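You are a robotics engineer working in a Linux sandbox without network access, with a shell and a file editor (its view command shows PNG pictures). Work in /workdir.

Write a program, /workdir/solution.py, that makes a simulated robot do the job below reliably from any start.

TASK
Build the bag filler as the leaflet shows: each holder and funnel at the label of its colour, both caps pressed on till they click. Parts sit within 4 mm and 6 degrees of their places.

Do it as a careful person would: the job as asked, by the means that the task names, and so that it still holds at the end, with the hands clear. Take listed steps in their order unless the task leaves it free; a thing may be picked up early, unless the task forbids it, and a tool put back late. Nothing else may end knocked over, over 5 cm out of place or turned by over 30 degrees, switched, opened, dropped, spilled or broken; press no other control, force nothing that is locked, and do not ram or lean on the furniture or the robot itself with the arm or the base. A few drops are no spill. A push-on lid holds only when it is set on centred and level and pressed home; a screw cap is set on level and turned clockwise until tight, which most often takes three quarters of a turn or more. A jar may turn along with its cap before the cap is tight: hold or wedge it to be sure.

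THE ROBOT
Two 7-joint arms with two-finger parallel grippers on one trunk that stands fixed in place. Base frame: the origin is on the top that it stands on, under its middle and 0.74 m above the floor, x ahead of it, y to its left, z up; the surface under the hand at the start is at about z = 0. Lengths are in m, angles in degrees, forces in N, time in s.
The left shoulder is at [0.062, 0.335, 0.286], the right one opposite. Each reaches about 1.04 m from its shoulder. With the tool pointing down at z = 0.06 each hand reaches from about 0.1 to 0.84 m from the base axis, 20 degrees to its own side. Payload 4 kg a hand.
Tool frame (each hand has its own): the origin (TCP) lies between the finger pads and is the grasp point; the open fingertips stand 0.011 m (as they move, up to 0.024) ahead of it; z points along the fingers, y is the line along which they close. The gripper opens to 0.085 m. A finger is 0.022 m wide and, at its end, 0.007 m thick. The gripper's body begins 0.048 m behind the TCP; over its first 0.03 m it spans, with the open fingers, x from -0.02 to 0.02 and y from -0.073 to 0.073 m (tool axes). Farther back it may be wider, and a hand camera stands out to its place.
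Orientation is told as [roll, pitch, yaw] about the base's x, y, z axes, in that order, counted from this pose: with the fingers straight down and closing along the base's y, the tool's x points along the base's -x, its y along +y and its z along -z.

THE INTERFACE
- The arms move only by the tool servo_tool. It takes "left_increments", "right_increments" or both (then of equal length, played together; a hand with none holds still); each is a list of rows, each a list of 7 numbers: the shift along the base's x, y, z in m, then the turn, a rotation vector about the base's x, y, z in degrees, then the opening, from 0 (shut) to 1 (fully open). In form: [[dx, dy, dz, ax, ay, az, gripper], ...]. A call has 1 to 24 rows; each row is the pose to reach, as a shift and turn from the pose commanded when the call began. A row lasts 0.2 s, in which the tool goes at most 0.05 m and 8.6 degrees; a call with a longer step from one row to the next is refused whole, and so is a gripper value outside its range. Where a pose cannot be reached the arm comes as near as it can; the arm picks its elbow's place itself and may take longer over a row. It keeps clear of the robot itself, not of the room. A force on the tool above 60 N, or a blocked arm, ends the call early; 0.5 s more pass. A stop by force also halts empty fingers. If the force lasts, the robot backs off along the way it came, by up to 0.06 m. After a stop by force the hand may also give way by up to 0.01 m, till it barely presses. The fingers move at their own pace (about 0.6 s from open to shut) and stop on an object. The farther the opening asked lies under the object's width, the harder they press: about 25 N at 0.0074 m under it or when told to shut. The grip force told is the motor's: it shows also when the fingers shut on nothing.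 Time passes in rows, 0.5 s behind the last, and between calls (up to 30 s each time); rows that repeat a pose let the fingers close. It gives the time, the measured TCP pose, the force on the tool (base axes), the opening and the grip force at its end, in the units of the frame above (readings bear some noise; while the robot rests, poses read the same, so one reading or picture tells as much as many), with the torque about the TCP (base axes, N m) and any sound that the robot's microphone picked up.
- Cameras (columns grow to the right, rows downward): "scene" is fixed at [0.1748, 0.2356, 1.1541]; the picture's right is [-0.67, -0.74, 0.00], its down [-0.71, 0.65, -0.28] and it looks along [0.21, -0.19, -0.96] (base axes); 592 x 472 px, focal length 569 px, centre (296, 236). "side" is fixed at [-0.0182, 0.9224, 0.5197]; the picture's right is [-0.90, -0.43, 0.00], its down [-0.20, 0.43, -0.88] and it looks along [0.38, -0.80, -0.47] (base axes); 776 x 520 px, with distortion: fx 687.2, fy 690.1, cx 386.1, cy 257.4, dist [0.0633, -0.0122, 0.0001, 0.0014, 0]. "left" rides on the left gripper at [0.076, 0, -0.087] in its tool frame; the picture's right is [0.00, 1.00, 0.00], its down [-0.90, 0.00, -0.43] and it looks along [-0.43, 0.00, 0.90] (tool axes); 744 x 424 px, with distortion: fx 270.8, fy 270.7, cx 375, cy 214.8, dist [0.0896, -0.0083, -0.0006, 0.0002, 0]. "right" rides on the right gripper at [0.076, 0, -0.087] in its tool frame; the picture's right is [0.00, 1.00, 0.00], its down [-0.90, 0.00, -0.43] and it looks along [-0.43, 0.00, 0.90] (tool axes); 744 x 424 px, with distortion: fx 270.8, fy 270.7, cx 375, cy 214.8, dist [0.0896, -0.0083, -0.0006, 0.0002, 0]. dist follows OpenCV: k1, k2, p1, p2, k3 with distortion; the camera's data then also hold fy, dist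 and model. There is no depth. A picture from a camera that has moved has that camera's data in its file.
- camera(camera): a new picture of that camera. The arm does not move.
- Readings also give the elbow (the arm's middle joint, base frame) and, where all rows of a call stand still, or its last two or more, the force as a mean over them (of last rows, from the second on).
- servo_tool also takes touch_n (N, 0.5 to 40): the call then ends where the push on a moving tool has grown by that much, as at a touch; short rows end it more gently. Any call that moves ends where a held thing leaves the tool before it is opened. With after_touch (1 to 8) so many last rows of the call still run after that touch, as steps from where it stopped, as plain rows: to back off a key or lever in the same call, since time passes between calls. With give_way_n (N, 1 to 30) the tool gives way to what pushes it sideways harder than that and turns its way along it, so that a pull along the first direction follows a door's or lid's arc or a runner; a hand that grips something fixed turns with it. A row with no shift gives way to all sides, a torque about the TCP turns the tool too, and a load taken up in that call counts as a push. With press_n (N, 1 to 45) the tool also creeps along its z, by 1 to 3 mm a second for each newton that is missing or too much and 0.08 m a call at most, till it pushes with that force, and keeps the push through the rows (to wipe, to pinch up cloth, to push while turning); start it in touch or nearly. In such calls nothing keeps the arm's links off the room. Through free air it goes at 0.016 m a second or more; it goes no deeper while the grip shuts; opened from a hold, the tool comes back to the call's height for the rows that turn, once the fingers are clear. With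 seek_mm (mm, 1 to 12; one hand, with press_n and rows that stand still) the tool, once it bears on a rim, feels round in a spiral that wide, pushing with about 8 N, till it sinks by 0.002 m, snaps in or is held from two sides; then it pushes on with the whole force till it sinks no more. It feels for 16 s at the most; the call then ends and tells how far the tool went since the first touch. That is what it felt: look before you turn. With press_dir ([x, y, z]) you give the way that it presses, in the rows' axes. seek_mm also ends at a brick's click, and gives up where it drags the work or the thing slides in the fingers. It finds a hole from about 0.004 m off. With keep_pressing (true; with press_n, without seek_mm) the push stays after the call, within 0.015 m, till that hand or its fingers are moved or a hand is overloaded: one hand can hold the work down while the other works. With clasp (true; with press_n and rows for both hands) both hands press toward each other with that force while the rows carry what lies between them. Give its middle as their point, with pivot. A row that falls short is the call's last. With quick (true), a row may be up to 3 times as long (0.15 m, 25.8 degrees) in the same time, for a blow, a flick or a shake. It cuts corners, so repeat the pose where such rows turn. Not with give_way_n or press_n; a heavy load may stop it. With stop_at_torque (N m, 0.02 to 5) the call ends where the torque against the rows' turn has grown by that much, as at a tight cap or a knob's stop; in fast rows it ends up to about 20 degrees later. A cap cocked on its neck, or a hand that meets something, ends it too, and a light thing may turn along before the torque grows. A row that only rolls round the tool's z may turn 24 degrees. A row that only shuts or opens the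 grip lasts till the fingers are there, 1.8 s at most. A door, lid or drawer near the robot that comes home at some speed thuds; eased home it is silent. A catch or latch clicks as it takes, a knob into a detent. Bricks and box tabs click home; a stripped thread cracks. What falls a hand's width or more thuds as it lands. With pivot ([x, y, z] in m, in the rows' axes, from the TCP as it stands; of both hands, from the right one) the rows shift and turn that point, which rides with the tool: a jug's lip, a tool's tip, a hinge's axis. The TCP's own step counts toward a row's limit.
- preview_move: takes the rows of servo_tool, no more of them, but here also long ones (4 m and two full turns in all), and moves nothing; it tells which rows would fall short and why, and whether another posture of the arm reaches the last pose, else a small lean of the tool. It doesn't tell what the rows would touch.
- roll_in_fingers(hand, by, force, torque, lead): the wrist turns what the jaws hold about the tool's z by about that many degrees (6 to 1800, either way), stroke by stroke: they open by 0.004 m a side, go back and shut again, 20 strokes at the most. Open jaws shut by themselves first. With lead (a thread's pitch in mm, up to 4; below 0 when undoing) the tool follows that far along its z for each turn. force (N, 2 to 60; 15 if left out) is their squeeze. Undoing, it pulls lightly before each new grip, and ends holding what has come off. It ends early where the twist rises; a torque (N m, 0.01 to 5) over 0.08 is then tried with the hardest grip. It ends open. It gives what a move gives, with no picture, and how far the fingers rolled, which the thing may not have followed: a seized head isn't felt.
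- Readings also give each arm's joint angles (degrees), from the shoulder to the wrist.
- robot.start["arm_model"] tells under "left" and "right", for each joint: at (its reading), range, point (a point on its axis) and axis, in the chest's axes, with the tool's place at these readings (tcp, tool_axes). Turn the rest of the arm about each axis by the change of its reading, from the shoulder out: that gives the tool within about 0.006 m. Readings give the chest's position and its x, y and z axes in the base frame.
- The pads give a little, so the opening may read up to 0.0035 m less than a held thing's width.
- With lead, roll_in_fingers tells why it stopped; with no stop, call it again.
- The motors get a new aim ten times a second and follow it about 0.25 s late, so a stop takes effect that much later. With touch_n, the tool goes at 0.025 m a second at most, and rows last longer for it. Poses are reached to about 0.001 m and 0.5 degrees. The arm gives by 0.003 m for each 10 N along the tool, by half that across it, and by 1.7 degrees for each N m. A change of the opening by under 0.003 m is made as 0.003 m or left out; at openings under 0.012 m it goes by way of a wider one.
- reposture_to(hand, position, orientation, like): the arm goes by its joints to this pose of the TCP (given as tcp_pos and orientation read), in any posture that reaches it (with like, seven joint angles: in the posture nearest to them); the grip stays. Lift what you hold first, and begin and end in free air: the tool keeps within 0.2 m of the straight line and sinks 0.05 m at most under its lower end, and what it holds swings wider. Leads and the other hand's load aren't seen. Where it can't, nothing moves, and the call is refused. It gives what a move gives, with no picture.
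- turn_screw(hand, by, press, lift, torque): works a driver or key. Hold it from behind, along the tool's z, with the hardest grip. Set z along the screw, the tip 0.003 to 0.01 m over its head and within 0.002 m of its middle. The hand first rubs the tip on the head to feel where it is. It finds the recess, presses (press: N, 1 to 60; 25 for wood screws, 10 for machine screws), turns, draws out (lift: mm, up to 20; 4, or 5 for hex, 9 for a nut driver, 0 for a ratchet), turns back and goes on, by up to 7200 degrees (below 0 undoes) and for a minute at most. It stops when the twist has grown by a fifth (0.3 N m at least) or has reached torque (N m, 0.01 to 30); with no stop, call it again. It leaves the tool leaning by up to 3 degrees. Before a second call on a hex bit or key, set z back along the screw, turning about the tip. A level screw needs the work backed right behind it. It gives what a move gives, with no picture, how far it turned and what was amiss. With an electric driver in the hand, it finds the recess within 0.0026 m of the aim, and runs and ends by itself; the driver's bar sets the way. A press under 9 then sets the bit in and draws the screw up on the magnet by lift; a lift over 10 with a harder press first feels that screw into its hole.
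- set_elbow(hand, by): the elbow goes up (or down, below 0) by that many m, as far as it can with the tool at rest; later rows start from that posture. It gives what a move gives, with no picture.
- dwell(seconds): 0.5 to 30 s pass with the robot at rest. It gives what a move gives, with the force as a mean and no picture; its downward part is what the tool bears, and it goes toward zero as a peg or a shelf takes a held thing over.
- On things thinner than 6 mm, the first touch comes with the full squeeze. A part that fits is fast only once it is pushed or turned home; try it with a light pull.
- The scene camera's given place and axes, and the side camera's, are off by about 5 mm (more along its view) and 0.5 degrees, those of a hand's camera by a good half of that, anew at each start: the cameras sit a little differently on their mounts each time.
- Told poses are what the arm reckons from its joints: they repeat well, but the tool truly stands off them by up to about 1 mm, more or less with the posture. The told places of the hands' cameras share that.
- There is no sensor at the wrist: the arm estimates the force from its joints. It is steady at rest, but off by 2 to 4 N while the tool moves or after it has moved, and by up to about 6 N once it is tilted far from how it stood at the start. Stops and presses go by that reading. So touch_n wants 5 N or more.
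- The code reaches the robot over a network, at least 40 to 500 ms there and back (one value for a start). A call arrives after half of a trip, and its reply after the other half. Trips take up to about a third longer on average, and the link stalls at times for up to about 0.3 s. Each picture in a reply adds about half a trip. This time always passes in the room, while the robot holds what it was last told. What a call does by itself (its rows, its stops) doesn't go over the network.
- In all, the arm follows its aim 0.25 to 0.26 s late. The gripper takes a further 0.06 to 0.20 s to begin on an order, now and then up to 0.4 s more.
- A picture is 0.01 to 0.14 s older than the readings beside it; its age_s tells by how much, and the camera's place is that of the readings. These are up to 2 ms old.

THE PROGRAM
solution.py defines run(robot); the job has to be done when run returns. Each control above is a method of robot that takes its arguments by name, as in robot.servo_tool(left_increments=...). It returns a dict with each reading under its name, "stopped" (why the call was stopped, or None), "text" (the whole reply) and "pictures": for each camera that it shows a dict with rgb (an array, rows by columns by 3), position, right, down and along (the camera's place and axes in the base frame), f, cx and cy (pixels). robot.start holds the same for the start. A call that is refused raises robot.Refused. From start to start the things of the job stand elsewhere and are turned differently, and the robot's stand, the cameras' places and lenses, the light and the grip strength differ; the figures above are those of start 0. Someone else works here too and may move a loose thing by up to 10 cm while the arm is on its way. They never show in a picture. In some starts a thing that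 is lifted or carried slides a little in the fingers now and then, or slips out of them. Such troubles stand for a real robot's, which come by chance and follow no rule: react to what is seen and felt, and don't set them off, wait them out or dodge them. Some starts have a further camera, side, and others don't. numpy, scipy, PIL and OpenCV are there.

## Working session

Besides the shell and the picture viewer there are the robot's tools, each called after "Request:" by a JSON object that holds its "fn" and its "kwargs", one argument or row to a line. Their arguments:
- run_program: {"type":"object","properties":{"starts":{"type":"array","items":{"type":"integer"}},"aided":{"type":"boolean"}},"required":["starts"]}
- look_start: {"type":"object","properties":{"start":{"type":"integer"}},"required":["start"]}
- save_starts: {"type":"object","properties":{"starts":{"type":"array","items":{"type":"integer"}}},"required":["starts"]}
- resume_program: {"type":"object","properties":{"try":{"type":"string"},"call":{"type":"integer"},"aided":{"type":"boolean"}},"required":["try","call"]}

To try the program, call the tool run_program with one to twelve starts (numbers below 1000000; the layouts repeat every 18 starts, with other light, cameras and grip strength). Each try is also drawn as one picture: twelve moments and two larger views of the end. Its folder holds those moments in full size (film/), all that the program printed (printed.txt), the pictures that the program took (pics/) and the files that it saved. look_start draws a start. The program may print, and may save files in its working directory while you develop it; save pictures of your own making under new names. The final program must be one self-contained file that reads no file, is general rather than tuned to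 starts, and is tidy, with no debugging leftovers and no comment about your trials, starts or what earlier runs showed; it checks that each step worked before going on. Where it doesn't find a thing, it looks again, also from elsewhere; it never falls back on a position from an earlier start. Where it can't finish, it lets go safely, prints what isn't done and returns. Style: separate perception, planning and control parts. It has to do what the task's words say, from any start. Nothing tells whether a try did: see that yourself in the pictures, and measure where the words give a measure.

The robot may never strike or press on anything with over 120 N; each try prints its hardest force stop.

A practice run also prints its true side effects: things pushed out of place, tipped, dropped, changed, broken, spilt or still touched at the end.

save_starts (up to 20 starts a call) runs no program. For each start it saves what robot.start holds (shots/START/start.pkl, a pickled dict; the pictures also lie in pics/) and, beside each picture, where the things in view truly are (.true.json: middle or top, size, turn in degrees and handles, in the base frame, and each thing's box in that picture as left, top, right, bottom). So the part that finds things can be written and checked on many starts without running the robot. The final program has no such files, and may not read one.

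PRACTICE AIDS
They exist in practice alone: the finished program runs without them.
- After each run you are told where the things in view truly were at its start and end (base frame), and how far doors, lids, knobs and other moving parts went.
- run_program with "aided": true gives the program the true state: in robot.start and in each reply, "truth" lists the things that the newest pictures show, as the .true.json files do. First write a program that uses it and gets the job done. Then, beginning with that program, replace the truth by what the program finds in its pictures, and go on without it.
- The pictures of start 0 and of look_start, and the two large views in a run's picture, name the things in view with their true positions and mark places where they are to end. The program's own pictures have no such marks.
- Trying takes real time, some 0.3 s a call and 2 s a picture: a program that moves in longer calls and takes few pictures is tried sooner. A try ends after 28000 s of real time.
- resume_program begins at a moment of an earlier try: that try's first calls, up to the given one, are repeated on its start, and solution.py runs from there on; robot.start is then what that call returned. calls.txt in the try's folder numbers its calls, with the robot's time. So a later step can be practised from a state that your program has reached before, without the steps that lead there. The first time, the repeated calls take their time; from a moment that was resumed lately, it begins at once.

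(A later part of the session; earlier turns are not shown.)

```bash
cd /workdir; cat src/50_plan.py src/60_hand.py
```

```text
# ======================================================================================================
# Planning: grasps and transfers
# ======================================================================================================

PARKED = {"left": np.array([-60.0, -12, 0, 124, 0, 68, 0]), "right": np.array([-15.0, -12, 0, 124, 0, 68, 0])}
SIDE_PADDING, LEAST_GAP, TRAVEL_GAP = 0.0018, 0.0012, 0.018
FINGER_ROOMS = (0.01, 0.006, 0.0035)
MOST_TILT, TILT_UNIT = 68, 20


@dataclass(eq=False)
class Grip:
    """The tool's pose in the frame of the thing that it holds, the thing's width there, and how poor a hold it is."""
    tool: np.ndarray
    width: float
    cost: float = 0.0


def grips_about(point, width, bites, cost=0.0, turned=np.eye(4)):
    """Grips from all round the y axis through a point, the fingertips so far past it (mm; the best first)."""
    return [Grip(shift(*np.divide(point, 1000)) @ turned @ turn(Y, pitch) @ TOOL_DOWN
                 @ shift(z=bite / 1000 - fingertip_lead(width / 1000)), width / 1000, cost + 0.4 * rank)
            for rank, bite in enumerate(bites) for pitch in range(-165, 181, 15)]


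GRIPS = {
    HOLDER: grips_about((0, 0, 26), 36, (-4, -10, -15)) + grips_about((0, 0, 26), 52, (-4, -8), 0.2, turn(Z, 90)),
    UPRIGHT: grips_about((0, 0, 105), 12, (8,), 0, turn(Z, 90)) + grips_about((0, 0, 70), 12, (8,), 1, turn(Z, 90))
    + [grip for z in (100, 72, 45) for grip in grips_about((0, 0, z), 58, (8, 3.5, 0.5, -2), 1.6 - z / 100)],
    DECK: [grip for x in (0, 20, -20, 40, -40) for grip in grips_about((x, 0, 5), 58, (9, 3.5, 1, -1), abs(x) / 30)],
    CAP: grips_about((0, 0, 9), 22.6, (6.5, 4.5, 2.5)) + grips_about((0, 0, 11), 22.6, (2, 0), 1.5)
    + grips_about((0, 0, 9.5), 19, (7, 3), 1.5, turn(X, 90)),
    FUNNEL: grips_about((0, 0, 75), 58, (11, 6)) + grips_about((0, 0, 72), 58, (2, -1), 1)
    + grips_about((0, 0, 18), 28, (9,), 1),
    STOPPER: grips_about((0, 0, 68.5), 17.8, (8.5, 4)) + grips_about((0, 0, 64), 17.8, (2, 0, -2), 0.8)
    + grips_about((0, 0, 17), 31, (6,), 1.5),
}
PRESS_RUN = 0.008
FINGERTIPS_OVER_CAP = Grip(shift(z=CAP.shape.high[2] + PRESS_RUN + fingertip_lead(0)) @ TOOL_DOWN, 0.0)
POKES = np.array([turn(Z, yaw) @ turn(Y, tilt) @ turn(Z, roll) @ TOOL_DOWN @ shift(z=0.002 - fingertip_lead(0))
                  for tilt in (0, 20, 40, 55) for roll in (0, 90, 180, 270)[:4 if tilt else 1] for yaw in range(0, 360, 30)])
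SLOT_TILTS = {HOLDER: 50, UPRIGHT: 62, DECK: 35, CAP: 68, FUNNEL: 62, STOPPER: 62}


@cache
def close_solids(kind):
    """Solids that wrap a thing closely, in its own frame."""
    if kind is LEAFLET:
        return [box((-0.222, 0.222), (-0.168, 0.168), (-0.1, 0.009))]
    solids = []
    for body in kind.shape.bodies:
        for low, high in itertools.pairwise(body.rings):
            layers = np.linspace(low, high, int(abs(high[1] - low[1]) / 0.0045) + 2) if high[0] > low[0] else []
            for a, b in itertools.pairwise(layers):
                half_x, half_y, corner = np.maximum(a, b)[1:] + SIDE_PADDING
                solids.append(Solid(shift(*body.middle[:2], (a[0] + b[0]) / 2), (half_x, half_y, (b[0] - a[0]) / 2), corner))
    return solids


@cache
def rough_solids(kind):
    """One solid round the whole thing."""
    if kind is LEAFLET:
        return close_solids(kind)
    half = (kind.shape.high - kind.shape.low) / 2
    return [Solid(shift(*kind.shape.middle), tuple(half), 0 if kind.period else half[0])]


def solids_of(things, wrap):
    return [solid.moved(thing.pose) for thing in things for solid in wrap(thing.kind)]


def load_spheres(load):
    """Spheres on the skin of a held thing, in the tool frame."""
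    points = load.thing.shape.points
    points = points[np.unique(np.round(points / 0.014), axis=0, return_index=True)[1]]
    return np.insert(carry(inverse(load.grip.tool), points), 3, 0.003, axis=1)


@cache
def working_spheres(opening):
    """The gripper for work at close quarters: exact at the fingertips, with some allowance farther back."""
    return np.vstack([finger_corners(opening), finger_spheres(opening), hand_spheres(opening) + [0, 0, 0, 0.002]])


def tilts_of(tools):
    return np.degrees(np.arccos(np.clip(-tools[..., 2, 2], -1, 1)))


@dataclass(eq=False)
class Stance:
    """How a hand takes or sets a thing. Empty, it comes from or goes to its hover; loaded, it rises or sinks."""
    hand: str
    grip: Grip
    thing: Thing
    spin: np.ndarray
    cost: float
    opening: float = 0.0
    back: np.ndarray = None
    rise: float = 0.0

    @property
    def tool(self):
        return self.thing.pose @ self.spin @ self.grip.tool

    @property
    def hover(self):
        return shift(*self.back) @ self.tool

    @property
    def above(self):
        return shift(z=self.rise) @ self.tool


@dataclass
class Transfer:
    """One thing, taken and set down in one grip: into a slot or, without one, at a free spot."""
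    thing: Thing
    taking: Stance
    setting: Stance
    slot: Slot = None


@dataclass
class Shove:
    """A push with the shut fingertips that slides a thing out of a tight place: the tool's poses, one after another."""
    hand: str
    thing: Thing
    hover: np.ndarray
    start: np.ndarray
    end: np.ndarray


class Planner:
    """Plans for one arm at a time, the other being parked."""

    def __init__(self, scene, without=(), chance=None):
        self.room, self.chance = scene.room, chance
        self.arms = {hand: Kinematics(hand) for hand in HANDS}
        self.things = things = [thing for thing in scene.things if thing not in without]
        self.loose = solids_of([thing for thing in scene.loose if thing not in without], close_solids)
        self.close = self.room.solids + [arm.column for arm in self.arms.values()] + solids_of(things, close_solids)
        rough = self.room.solids + solids_of(things, rough_solids)
        self.spaces = {hand: Space(self.arms[hand], rough + self.arms[idle].solids(PARKED[idle]), gripper_spheres(0))
                       for hand, idle in itertools.permutations(HANDS)}

    def _drafts(self, hand, thing, grip, most_tilt):
        """The stances in which the closed gripper is clear and the wrist within reach; the cheapest first."""
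        turns = spins(thing.kind)
        tools = thing.pose @ turns @ grip.tool
        to_wrist = tools[:, :3, 3] - WRIST_TO_TCP * tools[:, :3, 2] - self.arms[hand].shoulder
        spans, tilts = np.linalg.norm(to_wrist, axis=1), tilts_of(tools)
        chosen = np.flatnonzero((tilts < most_tilt) & (spans > 0.235) & (spans < 0.73))
        if not len(chosen):
            return []
        tools, spheres = tools[chosen], working_spheres(grip.width)
        gaps = distance_to(self.close, spheres_at(tools, spheres), 0.06) - spheres[:, 3]
        sight = np.linspace((0.015, 0, 0), CAMERA_MOUNT[:3, 3] - 0.08 * Z, 8)
        costs = (tilts[chosen] / TILT_UNIT + 2 * ramp(spans[chosen], 0.66, 0.73) + 0.5 * ramp(spans[chosen], 0.28, 0.235)
                 + 0.3 * (1 - (unit(to_wrist[chosen] * [1, 1, 0]) * tools[:, :3, 0]).sum(1))
                 + ramp(gaps[:, spheres[:, 2] < fingertip_lead(grip.width) - 0.015].min(1), 0.025, 0)
                 + (distance_to(self.close, spheres_at(tools, sight), 0.01).min(1) < 0))
        if self.chance:
            costs += self.chance.uniform(0, 1.5, len(costs))
        return [Stance(hand, grip, thing, turns[chosen[index]], costs[index])
                for index in np.argsort(costs) if gaps[index].min() > LEAST_GAP]

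    @staticmethod
    def _way_out(poses, spheres, close, rough, load=np.zeros((0, 4))):
        """The index of the first of the poses, from the fifth on, that is in free air or, by a wall, as free as any,
        and how tight it is there, from 0 to 1. The index is None if the way is barred."""
        gaps = np.minimum(sphere_gaps(rough, poses, np.vstack([spheres, load]))[4:], TRAVEL_GAP + 0.003)
        end = 4 + np.argmax(gaps > gaps.max() - 0.001)
        passable = gaps.max() > -0.012 and sphere_gaps(close, poses[:end + 1], spheres).min() > LEAST_GAP
        return end if passable else None, ramp(gaps.max(), TRAVEL_GAP, 0.005)

    def _completed(self, stance):
        """The stance with its opening and its ways in and out; None if there are none or the arm can't go them."""
        tool, grip, thing, distances = stance.tool, stance.grip, stance.thing, np.arange(0, 0.2, 0.01)
        space = self.spaces[stance.hand]
        close, rough = self.close + solids_of([thing], close_solids), space.solids + solids_of([thing], rough_solids)
        ways = (-tool[:3, 2], Z, unit(Z + unit((space.arm.shoulder - thing.middle) * [1, 1, 0])))
        for rank, (way, room) in enumerate(itertools.product(ways, FINGER_ROOMS)):
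            opening = min(grip.width + 2 * room, FULL_OPENING)
            spheres = working_spheres(opening)
            if sphere_gaps(self.close, [tool], spheres[spheres[:, 3] > 0.004])[0] < room / 3 and room > FINGER_ROOMS[-1]:
                continue
            back, cramped = self._way_out([shift(*distance * way) @ tool for distance in distances], spheres, close, rough)
            if back and cramped < 1:
                break
        else:
            return None
        rise, tight = self._way_out([shift(z=distance) @ tool for distance in distances], working_spheres(grip.width),
                                    self.close, space.solids, load_spheres(stance))
        if not rise:
            return None
        stance = replace(stance, cost=stance.cost + 0.25 * rank + 3 * (cramped + tight), opening=opening,
                         back=max(distances[back], 0.07) * way, rise=distances[rise])
        return stance if len(space.postures(stance.hover, [tool, stance.above, tool])) else None

    def _best(self, drafts, most_cost=np.inf):
        best = None
        for draft in drafts:
            if draft.cost >= (best.cost if best else most_cost):
                break
            best = min(filter(None, (best, self._completed(draft))), key=attrgetter("cost"), default=None)
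        return best

    def setting(self, hand, grip, goal, most_tilt=MOST_TILT):
        """The stance in which the hand sets what it holds at the goal; None if there is none."""
        return self._best(self._drafts(hand, goal, grip, most_tilt))

    def _can_rise(self, thing):
        """Whether the thing can be lifted straight up, or lowered so, without catching on another."""
        path = carry(thing.pose, thing.shape.points[::4]) + np.arange(0, 0.16, 0.003)[:, None, None] * Z
        for other in self.things:
            if distance_to(solids_of([other], rough_solids), path[1::3], 0.01).min() < 0.01:
                depths = other.shape.depth(carry(inverse(other.pose), path)).max(1)
                if depths.max() > max(depths[0] + 0.001, -0.0015):
                    return False
        return True

    def transfer(self, thing, goal, most_tilt=MOST_TILT, hands=HANDS):
        """The cheapest pair of stances that takes the thing to the goal in one grip; None if there is none."""
        def bound(grip):
            return grip.cost + sum(tilts_of(end.pose @ spins(end.kind) @ grip.tool).min() for end in (thing, goal)) / TILT_UNIT

        occupied = distance_to(self.loose, carry(goal.pose, goal.shape.points)).min() < 0
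        if occupied or not self._can_rise(goal) or not self._can_rise(thing):
            return None
        best, least = None, np.inf
        for grip, hand in itertools.product(sorted(GRIPS[thing.kind], key=bound), hands):
            settings = bound(grip) < least - 0.3 and self._drafts(hand, goal, grip, most_tilt)
            takings = settings and self._drafts(hand, thing, grip, MOST_TILT)
            taking = takings and self._best(takings, least - grip.cost - settings[0].cost)
            setting = taking and self._best(settings, least - grip.cost - taking.cost)
            if setting:
                best, least = Transfer(thing, taking, setting), grip.cost + taking.cost + setting.cost
        return best

    def _openness(self, spots, hand):
        """How well the hand could work at each of the spots."""
        return (np.minimum(distance_to(self.close, spots + 0.05 * Z), 0.04) + distance_to(self.close, spots + 0.12 * Z)
                - 0.3 * np.abs(np.linalg.norm((spots - self.arms[hand].shoulder)[:, :2], axis=1) - 0.38))

    def free_spots(self, thing, hand, shunned, count=3):
        """Places on the table or a board where the thing has room, well within the hand's reach; the best first."""
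        spots = np.vstack([ground_grid(TABLE_XS[::4], TABLE_YS[::4], z).reshape(-1, 3) for z in (0, BOARD_TOP)])
        reaches = np.linalg.norm((spots - self.arms[hand].shoulder)[:, :2], axis=1)
        spots = spots[self.room.has_table_at(spots) & (spots[:, 0] > 0.12) & (np.abs(reaches - 0.43) < 0.2)]
        spots = spots[np.linalg.norm(spots - shunned, axis=1) > 0.2] if shunned is not None else spots
        radius = np.ptp(thing.shape.corners, axis=0).max() / 2 + 0.012
        patch = square_of_shifts(X, Y, radius, radius / 3)
        patches = spots[:, None] + patch[np.linalg.norm(patch, axis=1) < 1.1 * radius]
        spots = spots[(distance_to(self.close, patches + 0.003 * Z).min(1) > 0.002)
                      & (distance_to(self.close, patches - 0.003 * Z).max(1) < 0)]
        merits = self._openness(spots, hand) - 0.05 * np.linalg.norm(spots - thing.middle, axis=1)
        chosen = []
        for spot in spots[np.argsort(-merits)]:
            if len(chosen) < count and all(np.linalg.norm(spot - other) > 0.08 for other in chosen):
                chosen.append(spot)
        return chosen

    def rests(self, thing, hand, shunned=None):
        """The thing at free spots, with several headings: standing at first, then lying."""
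        spots = self.free_spots(thing, hand, shunned)
        for tip, spot in itertools.product(thing.kind.tips[:2], spots):
            for yaw in range(0, (thing.kind.period or 1) if tip[2, 2] > 0.9 else 360, 45):
                yield thing.at(shift(*spot) @ turn(Z, yaw) @ thing.shape.resting(tip))

    def asides(self, thing, shunned=None):
        """Transfers of the thing to free spots."""
        for hand in sorted(HANDS, key=lambda hand: np.linalg.norm(self.arms[hand].shoulder - thing.middle)):
            if self._can_rise(thing) and any(self._best(self._drafts(hand, thing, grip, MOST_TILT)) for grip in GRIPS[thing.kind]):
                yield from filter(None, (self.transfer(thing, rest, hands=[hand]) for rest in self.rests(thing, hand, shunned)))

    def towards(self, thing, goal, stops):
        """The first transfer of a way that takes the thing into its slot, at the goal, with so many stops between."""
        if not stops:
            return self.transfer(thing, goal, SLOT_TILTS[thing.kind])
        firsts = itertools.islice(self.asides(thing), 30 if stops == 1 else 3)
        return next((first for first in firsts if self.towards(first.setting.thing, goal, stops - 1)), None)

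    def _slides(self, thing, hand):
        """Level shifts of the thing that nothing bars; first those that take it to the most open places."""
        skin = carry(thing.pose, thing.shape.points[::9]) + 0.002 * Z
        least = min(distance_to(self.close, skin).min(), 0) - 0.002
        slides = []
        for way in map(level_direction, range(0, 360, 15)):
            steps = np.arange(0.01, 0.125, 0.01)[:, None] * way
            free = (distance_to(self.close, skin + steps[:, None]).min(1) > least) & self.room.has_table_at(thing.middle + 2 * steps)
            slides += list(steps[np.logical_and.accumulate(free)][1::3])
        ends = np.reshape(slides, (-1, 3)) + thing.middle * [1, 1, 0]
        merits = self._openness(ends, hand) + 2 * distance_to(self.close, ends + 0.02 * Z, 0.02)
        if self.chance:
            merits += self.chance.uniform(0, 0.03, len(merits))
        return [slides[index] for index in np.argsort(-merits)]

    def shoves(self, thing):
        """Pushes that slide the thing to where it has more room."""
        spheres, own = working_spheres(0), solids_of([thing], close_solids)
        core = carry(thing.pose, thing.shape.core)
        aims = [thing.middle, *core[np.argsort(-np.linalg.norm(core - thing.middle, axis=1))[[0, 4, 8]]]]
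        hands = sorted(HANDS, key=lambda hand: np.linalg.norm(self.arms[hand].shoulder - thing.middle))
        for slide, aim in itertools.product(self._slides(thing, hands[0]), aims):
            tools = shift(*aim[:2], max(aim[2], thing.middle[2])) @ POKES
            tools = tools[sphere_gaps(self.close, tools, spheres) > LEAST_GAP]
            for tool in tools:
                backs = [shift(*-distance * unit(slide)) @ tool for distance in np.arange(0.01, 0.11, 0.003)]
                start = backs[np.argmax(sphere_gaps(own, backs, spheres) > 0.002)]
                hover, end = start @ shift(z=-0.09), shift(*slide + 0.005 * unit(slide)) @ start
                if sphere_gaps(self.close, pose_line(start, end, 0.005, 2), spheres).min() > LEAST_GAP \
                        and sphere_gaps(self.close + own, pose_line(hover, start, 0.005, 2), spheres).min() > LEAST_GAP:
                    yield from (Shove(hand, thing, hover, start, end) for hand in hands
                                if len(self.spaces[hand].postures(hover, [start, end, start])))


def next_move(scene, chance=None):
    """A transfer of a part into an open slot, else on its way there; else a move that gives a part more room."""
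    pairs = sorted(scene.next_parts(), key=lambda pair: (
        pair[0].pose[2, 2] < 0.99, np.linalg.norm(pair[0].middle - scene.part_in(pair[1]).middle)))
    if chance:
        chance.shuffle(pairs)
    for stops, (thing, slot) in itertools.product(range(3), pairs):
        transfer = Planner(scene, [thing], chance).towards(thing, scene.goal(slot), stops)
        if transfer:
            return transfer if stops else replace(transfer, slot=slot)
    for thing, slot in pairs:
        neighbours = sorted((other for other in scene.loose if 0 < np.linalg.norm(other.middle - thing.middle) < 0.2),
                            key=lambda other: np.linalg.norm(other.middle - thing.middle))
        clearings = (move for other in neighbours for move in Planner(scene, [other], chance).asides(other, thing.middle))
        shoves, cleared = Planner(scene, [thing], chance).shoves(thing), Planner(scene, [thing, *neighbours], chance)
        crowded = neighbours and any(cleared.towards(thing, scene.goal(slot), stops) for stops in range(2))
        for move in itertools.chain(*(clearings, shoves)[::1 if crowded else -1]):
            return move
    return None


def other_hand(hand):
    return HANDS[hand == "left"]


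def viewpoints(target, distances, bearing):
    """Tool poses from which the hand's camera sees the target, from about that bearing; the best first."""
    sight = carry(CAMERA_MOUNT @ turn(X, 10), Z) - CAMERA_MOUNT[:3, 3]
    choices = sorted(itertools.product(distances, (0, 20, -20, 40, -40), (10, 0, 25, -15)),
                     key=lambda choice: 300 * choice[0] + abs(choice[1]) + abs(choice[2] - 10))
    return [shift(*target) @ turn(Z, bearing + 180 + aside) @ turn(Y, -lean) @ TOOL_DOWN
            @ shift(*-(CAMERA_MOUNT[:3, 3] + distance * sight)) for distance, aside, lean in choices]


# ======================================================================================================
# Control: one hand
# ======================================================================================================

class Setback(Exception):
    """A step did not work out; the job looks again, at the place if one is given, and goes on from what it sees."""

    def __init__(self, reason, place=None):
        super().__init__(reason)
        self.place = place


class Defeat(Exception):
    """The job can't be finished."""


@dataclass
class Load:
    """What a hand holds, how it holds it now, and the stance in which it took it."""
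    thing: Thing
    grip: Grip
    origin: Stance


class Link:
    """The robot, and its newest readings."""

    def __init__(self, robot):
        self.robot, self.readings = robot, robot.start

    def call(self, control, **arguments):
        self.readings = getattr(self.robot, control)(**arguments)
        return self.readings


class Hand:
    """One arm with its gripper. The aim is the pose that the robot was last told, from which it counts its rows."""

    EMPTY_ROW, LOADED_ROW, ROW_DEGREES, MOST_ROWS = 0.036, 0.018, 6.5, 23
    GIVE = np.array([0.00015, 0.00015, 0.0003])

    def __init__(self, link, name):
        self.link, self.name, self.arm = link, name, Kinematics(name)
        self.aim, self.asked_opening = self.pose, FULL_OPENING
        self.load, self.snapped = None, False

    def read(self, what):
        return self.link.readings[f"{self.name}_{what}"]

    @property
    def pose(self):
        pose = shift(*self.read("tcp_pos"))
        pose[:3, :3] = Rotation.from_euler("xyz", self.read("orientation"), degrees=True).as_matrix()
        return pose @ TOOL_DOWN

    @property
    def posture(self):
        return np.array(self.read("joint angles"))

    @property
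    def opening(self):
        return self.read("grip_width")

    def is_at(self, goal, metres=0.004, degrees=2.0):
        return are_near(self.pose, goal, metres, degrees)

    def _call(self, control, goal, **arguments):
        """Makes a call that ends at the goal unless it is stopped; gives the reason of a stop, or ''."""
        reply = self.link.call(control, **arguments)
        stopped = reply["stopped"] or ""
        reached = not stopped and self.is_at(goal, 0.002, 1.0)
        self.aim = nudged(goal, 0.2 * step_between(goal, self.pose)) if reached else self.pose
        self.snapped |= any(sound in str(reply.get("heard")) for sound in ("snap", "click"))
        if self.load and self.opening < self.load.grip.width - 0.0055:
            name, self.load = self.load.thing.kind.name, None
            raise Setback(f"the {name} has slipped out of the {self.name} hand", self.pose[:3, 3])
        return stopped

    def servo(self, poses, **options):
        """Takes the tool through the poses, one row each."""
        grip = float(np.clip(self.asked_opening / FULL_OPENING, 0, 1))
        steps = [step_between(self.aim, pose) for pose in poses]
        rows = [[*step[:3].tolist(), *np.degrees(step[3:]).tolist(), grip] for step in steps]
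        return self._call("servo_tool", poses[-1], **{f"{self.name}_increments": rows}, **options)

    def glide(self, poses, **options):
        """Takes the tool through any number of poses, and brings it to rest."""
        for first in range(0, len(poses), self.MOST_ROWS):
            piece = list(poses[first:first + self.MOST_ROWS])
            stopped = self.servo(piece + piece[-1:], **options)
            if stopped:
                return stopped
        return ""

    def feel(self, goal, row, newtons):
        """Takes the tool straight towards the goal till it meets that much force; whether it did."""
        return bool(self.glide(pose_line(self.aim, goal, row, 2.0), touch_n=newtons))

    def move(self, goal):
        """Takes the tool straight to the goal, through free air."""
        for _ in range(3):
            start = self.aim
            self._mind(self.glide(pose_line(start, goal, 0.02, 4.0)), start)
            if self.is_at(goal, 0.002, 1.0):
                return
        raise Setback(f"the {self.name} hand doesn't get where it should")

    def _mind(self, stopped, came_from):
        """Backs off from whatever has stopped the arm in free air."""
        if stopped and "left the tool" not in stopped:
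            place = self.pose[:3, 3]
            self.glide(pose_line(self.aim, came_from, 0.01, 2.0)[:3])
            raise Setback(f"the {self.name} arm has met something", place)

    def press(self, newtons, **options):
        """Pushes down with that force, then eases off where the tool has got to."""
        self.servo([self.aim] * 10, press_n=newtons, press_dir=[0, 0, -1], **options)
        pose = self.pose
        self.aim = pose @ shift(*-self.GIVE * (self.read("force") @ pose[:3, :3]))
        self.glide(pose_line(self.aim, pose, 0.003, 2.0))

    def set_opening(self, opening):
        self.asked_opening = opening
        self.servo([self.aim] * 2)

    def reposture(self, posture):
        """Takes the arm to the posture by its joints; whether the robot would."""
        start, goal = self.aim, self.arm.tool(posture)
        angles = Rotation.from_matrix((goal @ TOOL_DOWN)[:3, :3]).as_euler("xyz", degrees=True)
        try:
            self._mind(self._call("reposture_to", goal, hand=self.name, position=goal[:3, 3].tolist(),
                                  orientation=angles.tolist(), like=posture.tolist()), start)
        except self.link.robot.Refused:
            return False
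        return True

    def _rows_along(self, route):
        """The tool poses of a route, thinned out to what the arm covers in one row each."""
        metres = self.LOADED_ROW if self.load else self.EMPTY_ROW
        poses = [pose for a, b in itertools.pairwise([self.aim, *self.arm.chain(route)[0]])
                 for pose in pose_line(a, b, metres / 3, self.ROW_DEGREES / 3)]
        rows = [self.aim]
        for pose, following in itertools.pairwise(poses):
            if not are_near(rows[-1], following, metres, self.ROW_DEGREES):
                rows.append(pose)
        return rows[1:] + poses[-1:]

    def _run(self, space, route, arrived):
        """Runs a route, putting the elbow back on it where it has drifted, till it ends or the arm falls short."""
        done = 0
        while done < len(route):
            count = space.safe_drift(self.posture, route[done:])
            if count:
                done += count
                rows = [self.aim, *self._rows_along(route[done - count:done])]
                stopped = self.glide(rows[1:])
                self._mind(stopped, rows[max(np.argmin([apart(row, self.pose)[0] for row in rows]) - 2, 0)])
                if stopped:
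                    return
            else:
                ahead = range(min(done + 10, len(route)), done, -1)
                done = next((end for end in ahead if space.passable(self.posture, route[end - 1])), done + 1)
            drifted = not arrived() if done == len(route) else np.abs(self.posture - route[done - 1]).max() > 6
            if (drifted or not count) and not self.reposture(route[done - 1]):
                return

    def travel(self, space, goal, onward=()):
        """Goes to a pose (or a posture) through free air, ending so that the onward poses can be reached."""
        def arrived():
            if np.ndim(goal) == 1:
                return np.abs(self.arm.links(self.posture)[1] - self.arm.links(goal)[1]).max() < 0.04
            return self.is_at(goal) and space.lead_on(self.posture, onward, space.LEAST_LINK_GAP, 0)[0]

        for attempt in range(4):
            if arrived():
                return True
            route = space.route(self.posture, goal, onward, seed=attempt)
            if route is not None:
                self._run(space, space.lowered(self.posture, route) if self.load else route, arrived)
            elif attempt:
                return False
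        return arrived()
```

```bash
cd /workdir; cat tools/dbg.py; echo ------; cat tools/drop.py; echo -----; cat tools/lg.sh; cat tools/ed.py; ls runs | tail -20; free -m
```

```text
# ---------------- development hooks (not part of the final file)
import pickle,time,traceback,resource
_LOG=open('log.txt','w');_VIEWS=[];_S={'truth':[],'n':0,'job':None,'t0':time.time()}
def L(*a): print(*a,file=_LOG,flush=True)
def _mm(v): return np.round(np.asarray(v)*1000,1).tolist()
_KN={'filler base':BASE,'funnel deck':DECK,'locking cap':CAP,'upright':UPRIGHT,'stopper':STOPPER}
def _err(thing):
    c=[t for t in _S['truth'] if (_KN.get(t['name']) or {'holder':HOLDER,'funnel':FUNNEL}.get(t['name'].split()[-1])) is thing.kind]
    if not c: return ''
    t=min(c,key=lambda t:np.linalg.norm(thing.middle-t['centre']))
    return f"err{_mm(thing.middle-t['centre'])} tilt {angle_between(thing.pose[:3,2],Z):.1f}/{t['tilt']}"+(f" dyaw {(heading(thing.pose[:,0])-t['yaw']+90)%180-90:.1f}" if thing.kind.period else '')
_call=Link.call
def _logged(s,c,**a):
    t=s.readings['time'];_S['n']+=1;h=a.get('hand') or ('left' if 'left_increments' in a else 'right')
    try: o=_call(s,c,**a)
    except s.robot.Refused as e: L('   REFUSED',c,str(e)[:200]);raise
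    L('  ',_S['n'],c[:5],h[0],len(a.get(h+'_increments',[])),{k:v for k,v in a.items() if 'incr' not in k and k not in('hand','position','orientation','like')} or '',f"t{o['time']:.0f}",_mm(o[h+'_tcp_pos']),'F',o[h+'_force'],'w',round(o[h+'_grip_width']*1000,1),(o['stopped'] or '').split(': ',1)[-1].replace('the force on the tool changed by as much as was asked','TOUCH').split('; the comm')[0][:150],{k:v for k,v in o.items() if k not in _KEYS and 'allow' not in k and 'mean' not in k and 'stopped' not in k and 'so far' not in k} or '')
    return o
Link.call=_logged
def _look(s,hand):
    o=s.link.robot.camera(camera=hand.name);_S['n']+=1;_S['truth']=o.get('truth') or [];p=o['pictures'][hand.name]
    _VIEWS.append(dict(n=_S['n'],tag=traceback.extract_stack()[-2].name,hand=hand.name,pic={**p,'rgb':cv2.imencode('.png',np.asarray(p['rgb'],np.uint8))[1]},truth=o.get('truth'),w=hand.opening,tool=hand.pose,q={k:h.posture for k,h in s.hands.items()},mount=s.mounts[hand.name].copy(),
        things=[(t.kind.name,t.pose.copy(),t.colour) for t in s.scene.things] if s.scene else [],load=hand.load and (hand.load.thing.kind.name,hand.pose@inverse(hand.load.grip.tool),hand.load.thing.colour)))
    L('  ',_S['n'],'LOOK',hand.name[0],'view',len(_VIEWS)-1,_VIEWS[-1]['tag'])
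    return View(p,s.mounts[hand.name],hand.opening)
Scout.look=_look
def _wrap(name):
    f=globals()[name]
    def g(thing,*a,**k):
        sc,seen=f(thing,*a,**k);L('     ',name,thing.kind.name,round(float(sc),2),'moved',_mm(seen.middle-thing.middle),round(apart(seen.pose,thing.pose)[1],1),_err(seen));return sc,seen
    globals()[name]=g
_wrap('followed')
_sih=seen_in_hand
def seen_in_hand(thing,view,downs):
    seen=_sih(thing,view,downs);L('      inhand',thing.kind.name,round(float(support(seen,[view])),2),'moved',_mm(seen.middle-thing.middle),round(apart(seen.pose,thing.pose)[1],1),_err(seen));return seen
_nt=next_move
def next_move(scene,chance=None):
    t0=time.process_time();tr=_nt(scene,chance)
    if isinstance(tr,Shove): L('PLAN call',_S['n'],'SHOVE',tr.thing.kind.name,tr.thing.middle.round(3),tr.hand,'tilt %.0f'%tilts_of(tr.start),_mm((tr.end-tr.start)[:2,3]),'cpu %.0f'%(time.process_time()-t0))
    elif tr: a,b=tr.taking,tr.setting;L('PLAN call',_S['n'],tr.thing.colour,tr.thing.kind.name,tr.thing.middle.round(3),'->',tr.slot.name if tr.slot else b.thing.middle.round(3),a.hand,'grip',GRIPS[a.thing.kind].index(a.grip)//24,f"tilts {tilts_of(a.tool):.0f}/{tilts_of(b.tool):.0f} cpu {time.process_time()-t0:.0f} MB {resource.getrusage(0).ru_maxrss//1024} real {time.time()-_S['t0']:.0f}")
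    return tr
_si=Setback.__init__
def _si2(s,r,place=None): _si(s,r,place);L('SETBACK',r)
Setback.__init__=_si2
_run=run
def run(robot):
    global _KEYS
    _KEYS=set(robot.start)
    try: _run(robot)
    finally:
        pickle.dump(_VIEWS,open('views.pkl','wb'));print('calls',_S['n'],'views',len(_VIEWS),'cpu',round(time.process_time()),'real',round(time.time()-_S['t0']),'MB',resource.getrusage(0).ru_maxrss//1024)
_idf=Scene.identify
def _idf2(s,thing,views):
    t0=time.process_time();_idf(s,thing,views);r=thing in s.loose;L('IDENT',thing.kind.name,r,len(views),'views',thing.middle.round(3),'sup %.2f'%support(thing,views,s.others(thing)),_err(thing),'cpu %.0f'%(time.process_time()-t0));return r
Scene.identify=_idf2
_rev=Scene.revise
def _rev2(s,views,anyhow=True):
    t0=time.process_time();old=list(s.things);_rev(s,views,anyhow)
    L('REVISE',len(views),'views cpu %.0f'%(time.process_time()-t0),'gone',[t.kind.name for t in old if t not in s.things],'new',[(t.kind.name,t.middle.round(3).tolist(),round(float(support(t,nearest_views(views,t.middle,6),s.others(t))),2),_err(t),t.doubted) for t in s.things if t not in old and (len(old)>4 or t.doubted)][:4],'missing',[k.name for k,_ in s.missing()])
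Scene.revise=_rev2

_low=Space.lowered
def _low2(s,start,route):
    r=_low(s,start,route);f=lambda q:(s.arm.chain(q)[0][:,2,3]*1000).round()
    L('      lowered mean z %.0f -> %.0f'%(f(route).mean(),f(r).mean()),len(route),len(r));return r
Space.lowered=_low2
_notice=Scene.notice
def _notice2(s,view,but=None):
    r=_notice(s,view,but)
    if r: L('NOTICE',[(t.kind.name,t.middle.round(3).tolist(),_err(t)) for t in s.things if t.doubted and t is not but])
    return r
Scene.notice=_notice2
------

# ---------------- practice hook: lets go of the load on purpose, to exercise the recovery
_DROP={'rng':None,'load':None,'at':None,'done':Counter(),'moved':0.0}
_DROP_P={HOLDER:0.3,UPRIGHT:0.5,DECK:DECK_P,CAP:0.4,FUNNEL:0.35,STOPPER:0.35}
_servo=Hand.servo
def _servo2(s,poses,**o):
    D=_DROP
    if D['rng'] is None: D['rng']=np.random.default_rng(int(abs(s.pose[0,3])*1e5)+SALT+int(s.link.robot.start['pictures']['left']['rgb'].sum())%1000)
    if s.load and not o:
        if D['load'] is not s.load:
            k=s.load.thing.kind;D['load']=s.load;D['moved']=0.0;far=np.linalg.norm((s.load.origin.thing.middle-_JOB[0].scene.base.middle)[:2])
            D['at']=D['rng'].uniform(0.03,far+(0.2 if k is DECK else 0.05)) if D['rng'].uniform()<_DROP_P[k] and D['done'][k]<(1 if k is DECK else 2) else None
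        if D['at']:
            gone=D['moved']+np.cumsum([apart(a,b)[0] for a,b in itertools.pairwise([s.aim,*poses])]);D['moved']=gone[-1]
            if gone[-1]>D['at']:
                i=min(int(np.argmax(gone>D['at'])),20);poses=list(poses[:i+3]);poses+=poses[-1:]*(i+3-len(poses));D['at']=None;D['done'][s.load.thing.kind]+=1
                steps=[step_between(s.aim,p) for p in poses];g=s.asked_opening/FULL_OPENING
                rows=[[*st[:3].tolist(),*np.degrees(st[3:]).tolist(),g if j<i else min(1,(s.load.grip.width+0.008)/FULL_OPENING)] for j,st in enumerate(steps)]
                load,s.load=s.load,None;s._call('servo_tool',poses[-1],**{s.name+'_increments':rows});_servo(s,[s.aim]*3)
                L('DROPPED',load.thing.kind.name,_mm(s.pose[:3,3]));s.load=load;return _servo(s,[s.aim]*2)
    return _servo(s,poses,**o)
Hand.servo=_servo2
_JOB=[];_sinit=Scout.__init__
def _sinit2(s,robot): _JOB.append(s);_sinit(s,robot)
Scout.__init__=_sinit2
-----
#!/bin/bash
# condensed log of the setbacks of a run: lg.sh 019_start3
grep "SHOVE\|SETBACK\|IDENT\|REVISE\|NOTICE\|DROPPED\|PLAN.*-> \[" /workdir/runs/$1/log.txt | tail -n +${2:-2} | sed 's/ MB [0-9]* real [0-9]*//; s/np.True_/T/g; s/np.False_/F/g; s/ views//; s/gone \[\] //; s/missing \[\]//; s/new \[\] //' | grep -v "^REVISE [0-9]* cpu [0-9]* $" | cut -c1-${3:-170}
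def sub(f,a,b):
    f='/workdir/src/'+f;s=open(f).read();assert s.count(a)==1,(f,a,s.count(a));open(f,'w').write(s.replace(a,b))
def between(f,a,b,new):
    f='/workdir/src/'+f;s=open(f).read();assert s.count(a)==1,(f,a,s.count(a));i=s.index(a);j=s.index(b,i+1) if b else len(s);open(f,'w').write(s[:i]+new+s[j:])
015_start2
015_start5
016_start0
016_start1
016_start14
016_start2
016_start5
016_start7
018_start10
018_start12
018_start13
018_start3
018_start4
018_start7
019_start11
019_start15
019_start17
019_start6
019_start8
019_start9
               total        used        free      shared  buff/cache   available
Mem:            3984         366        3344          13         505        3618
Swap:              0           0           0
```

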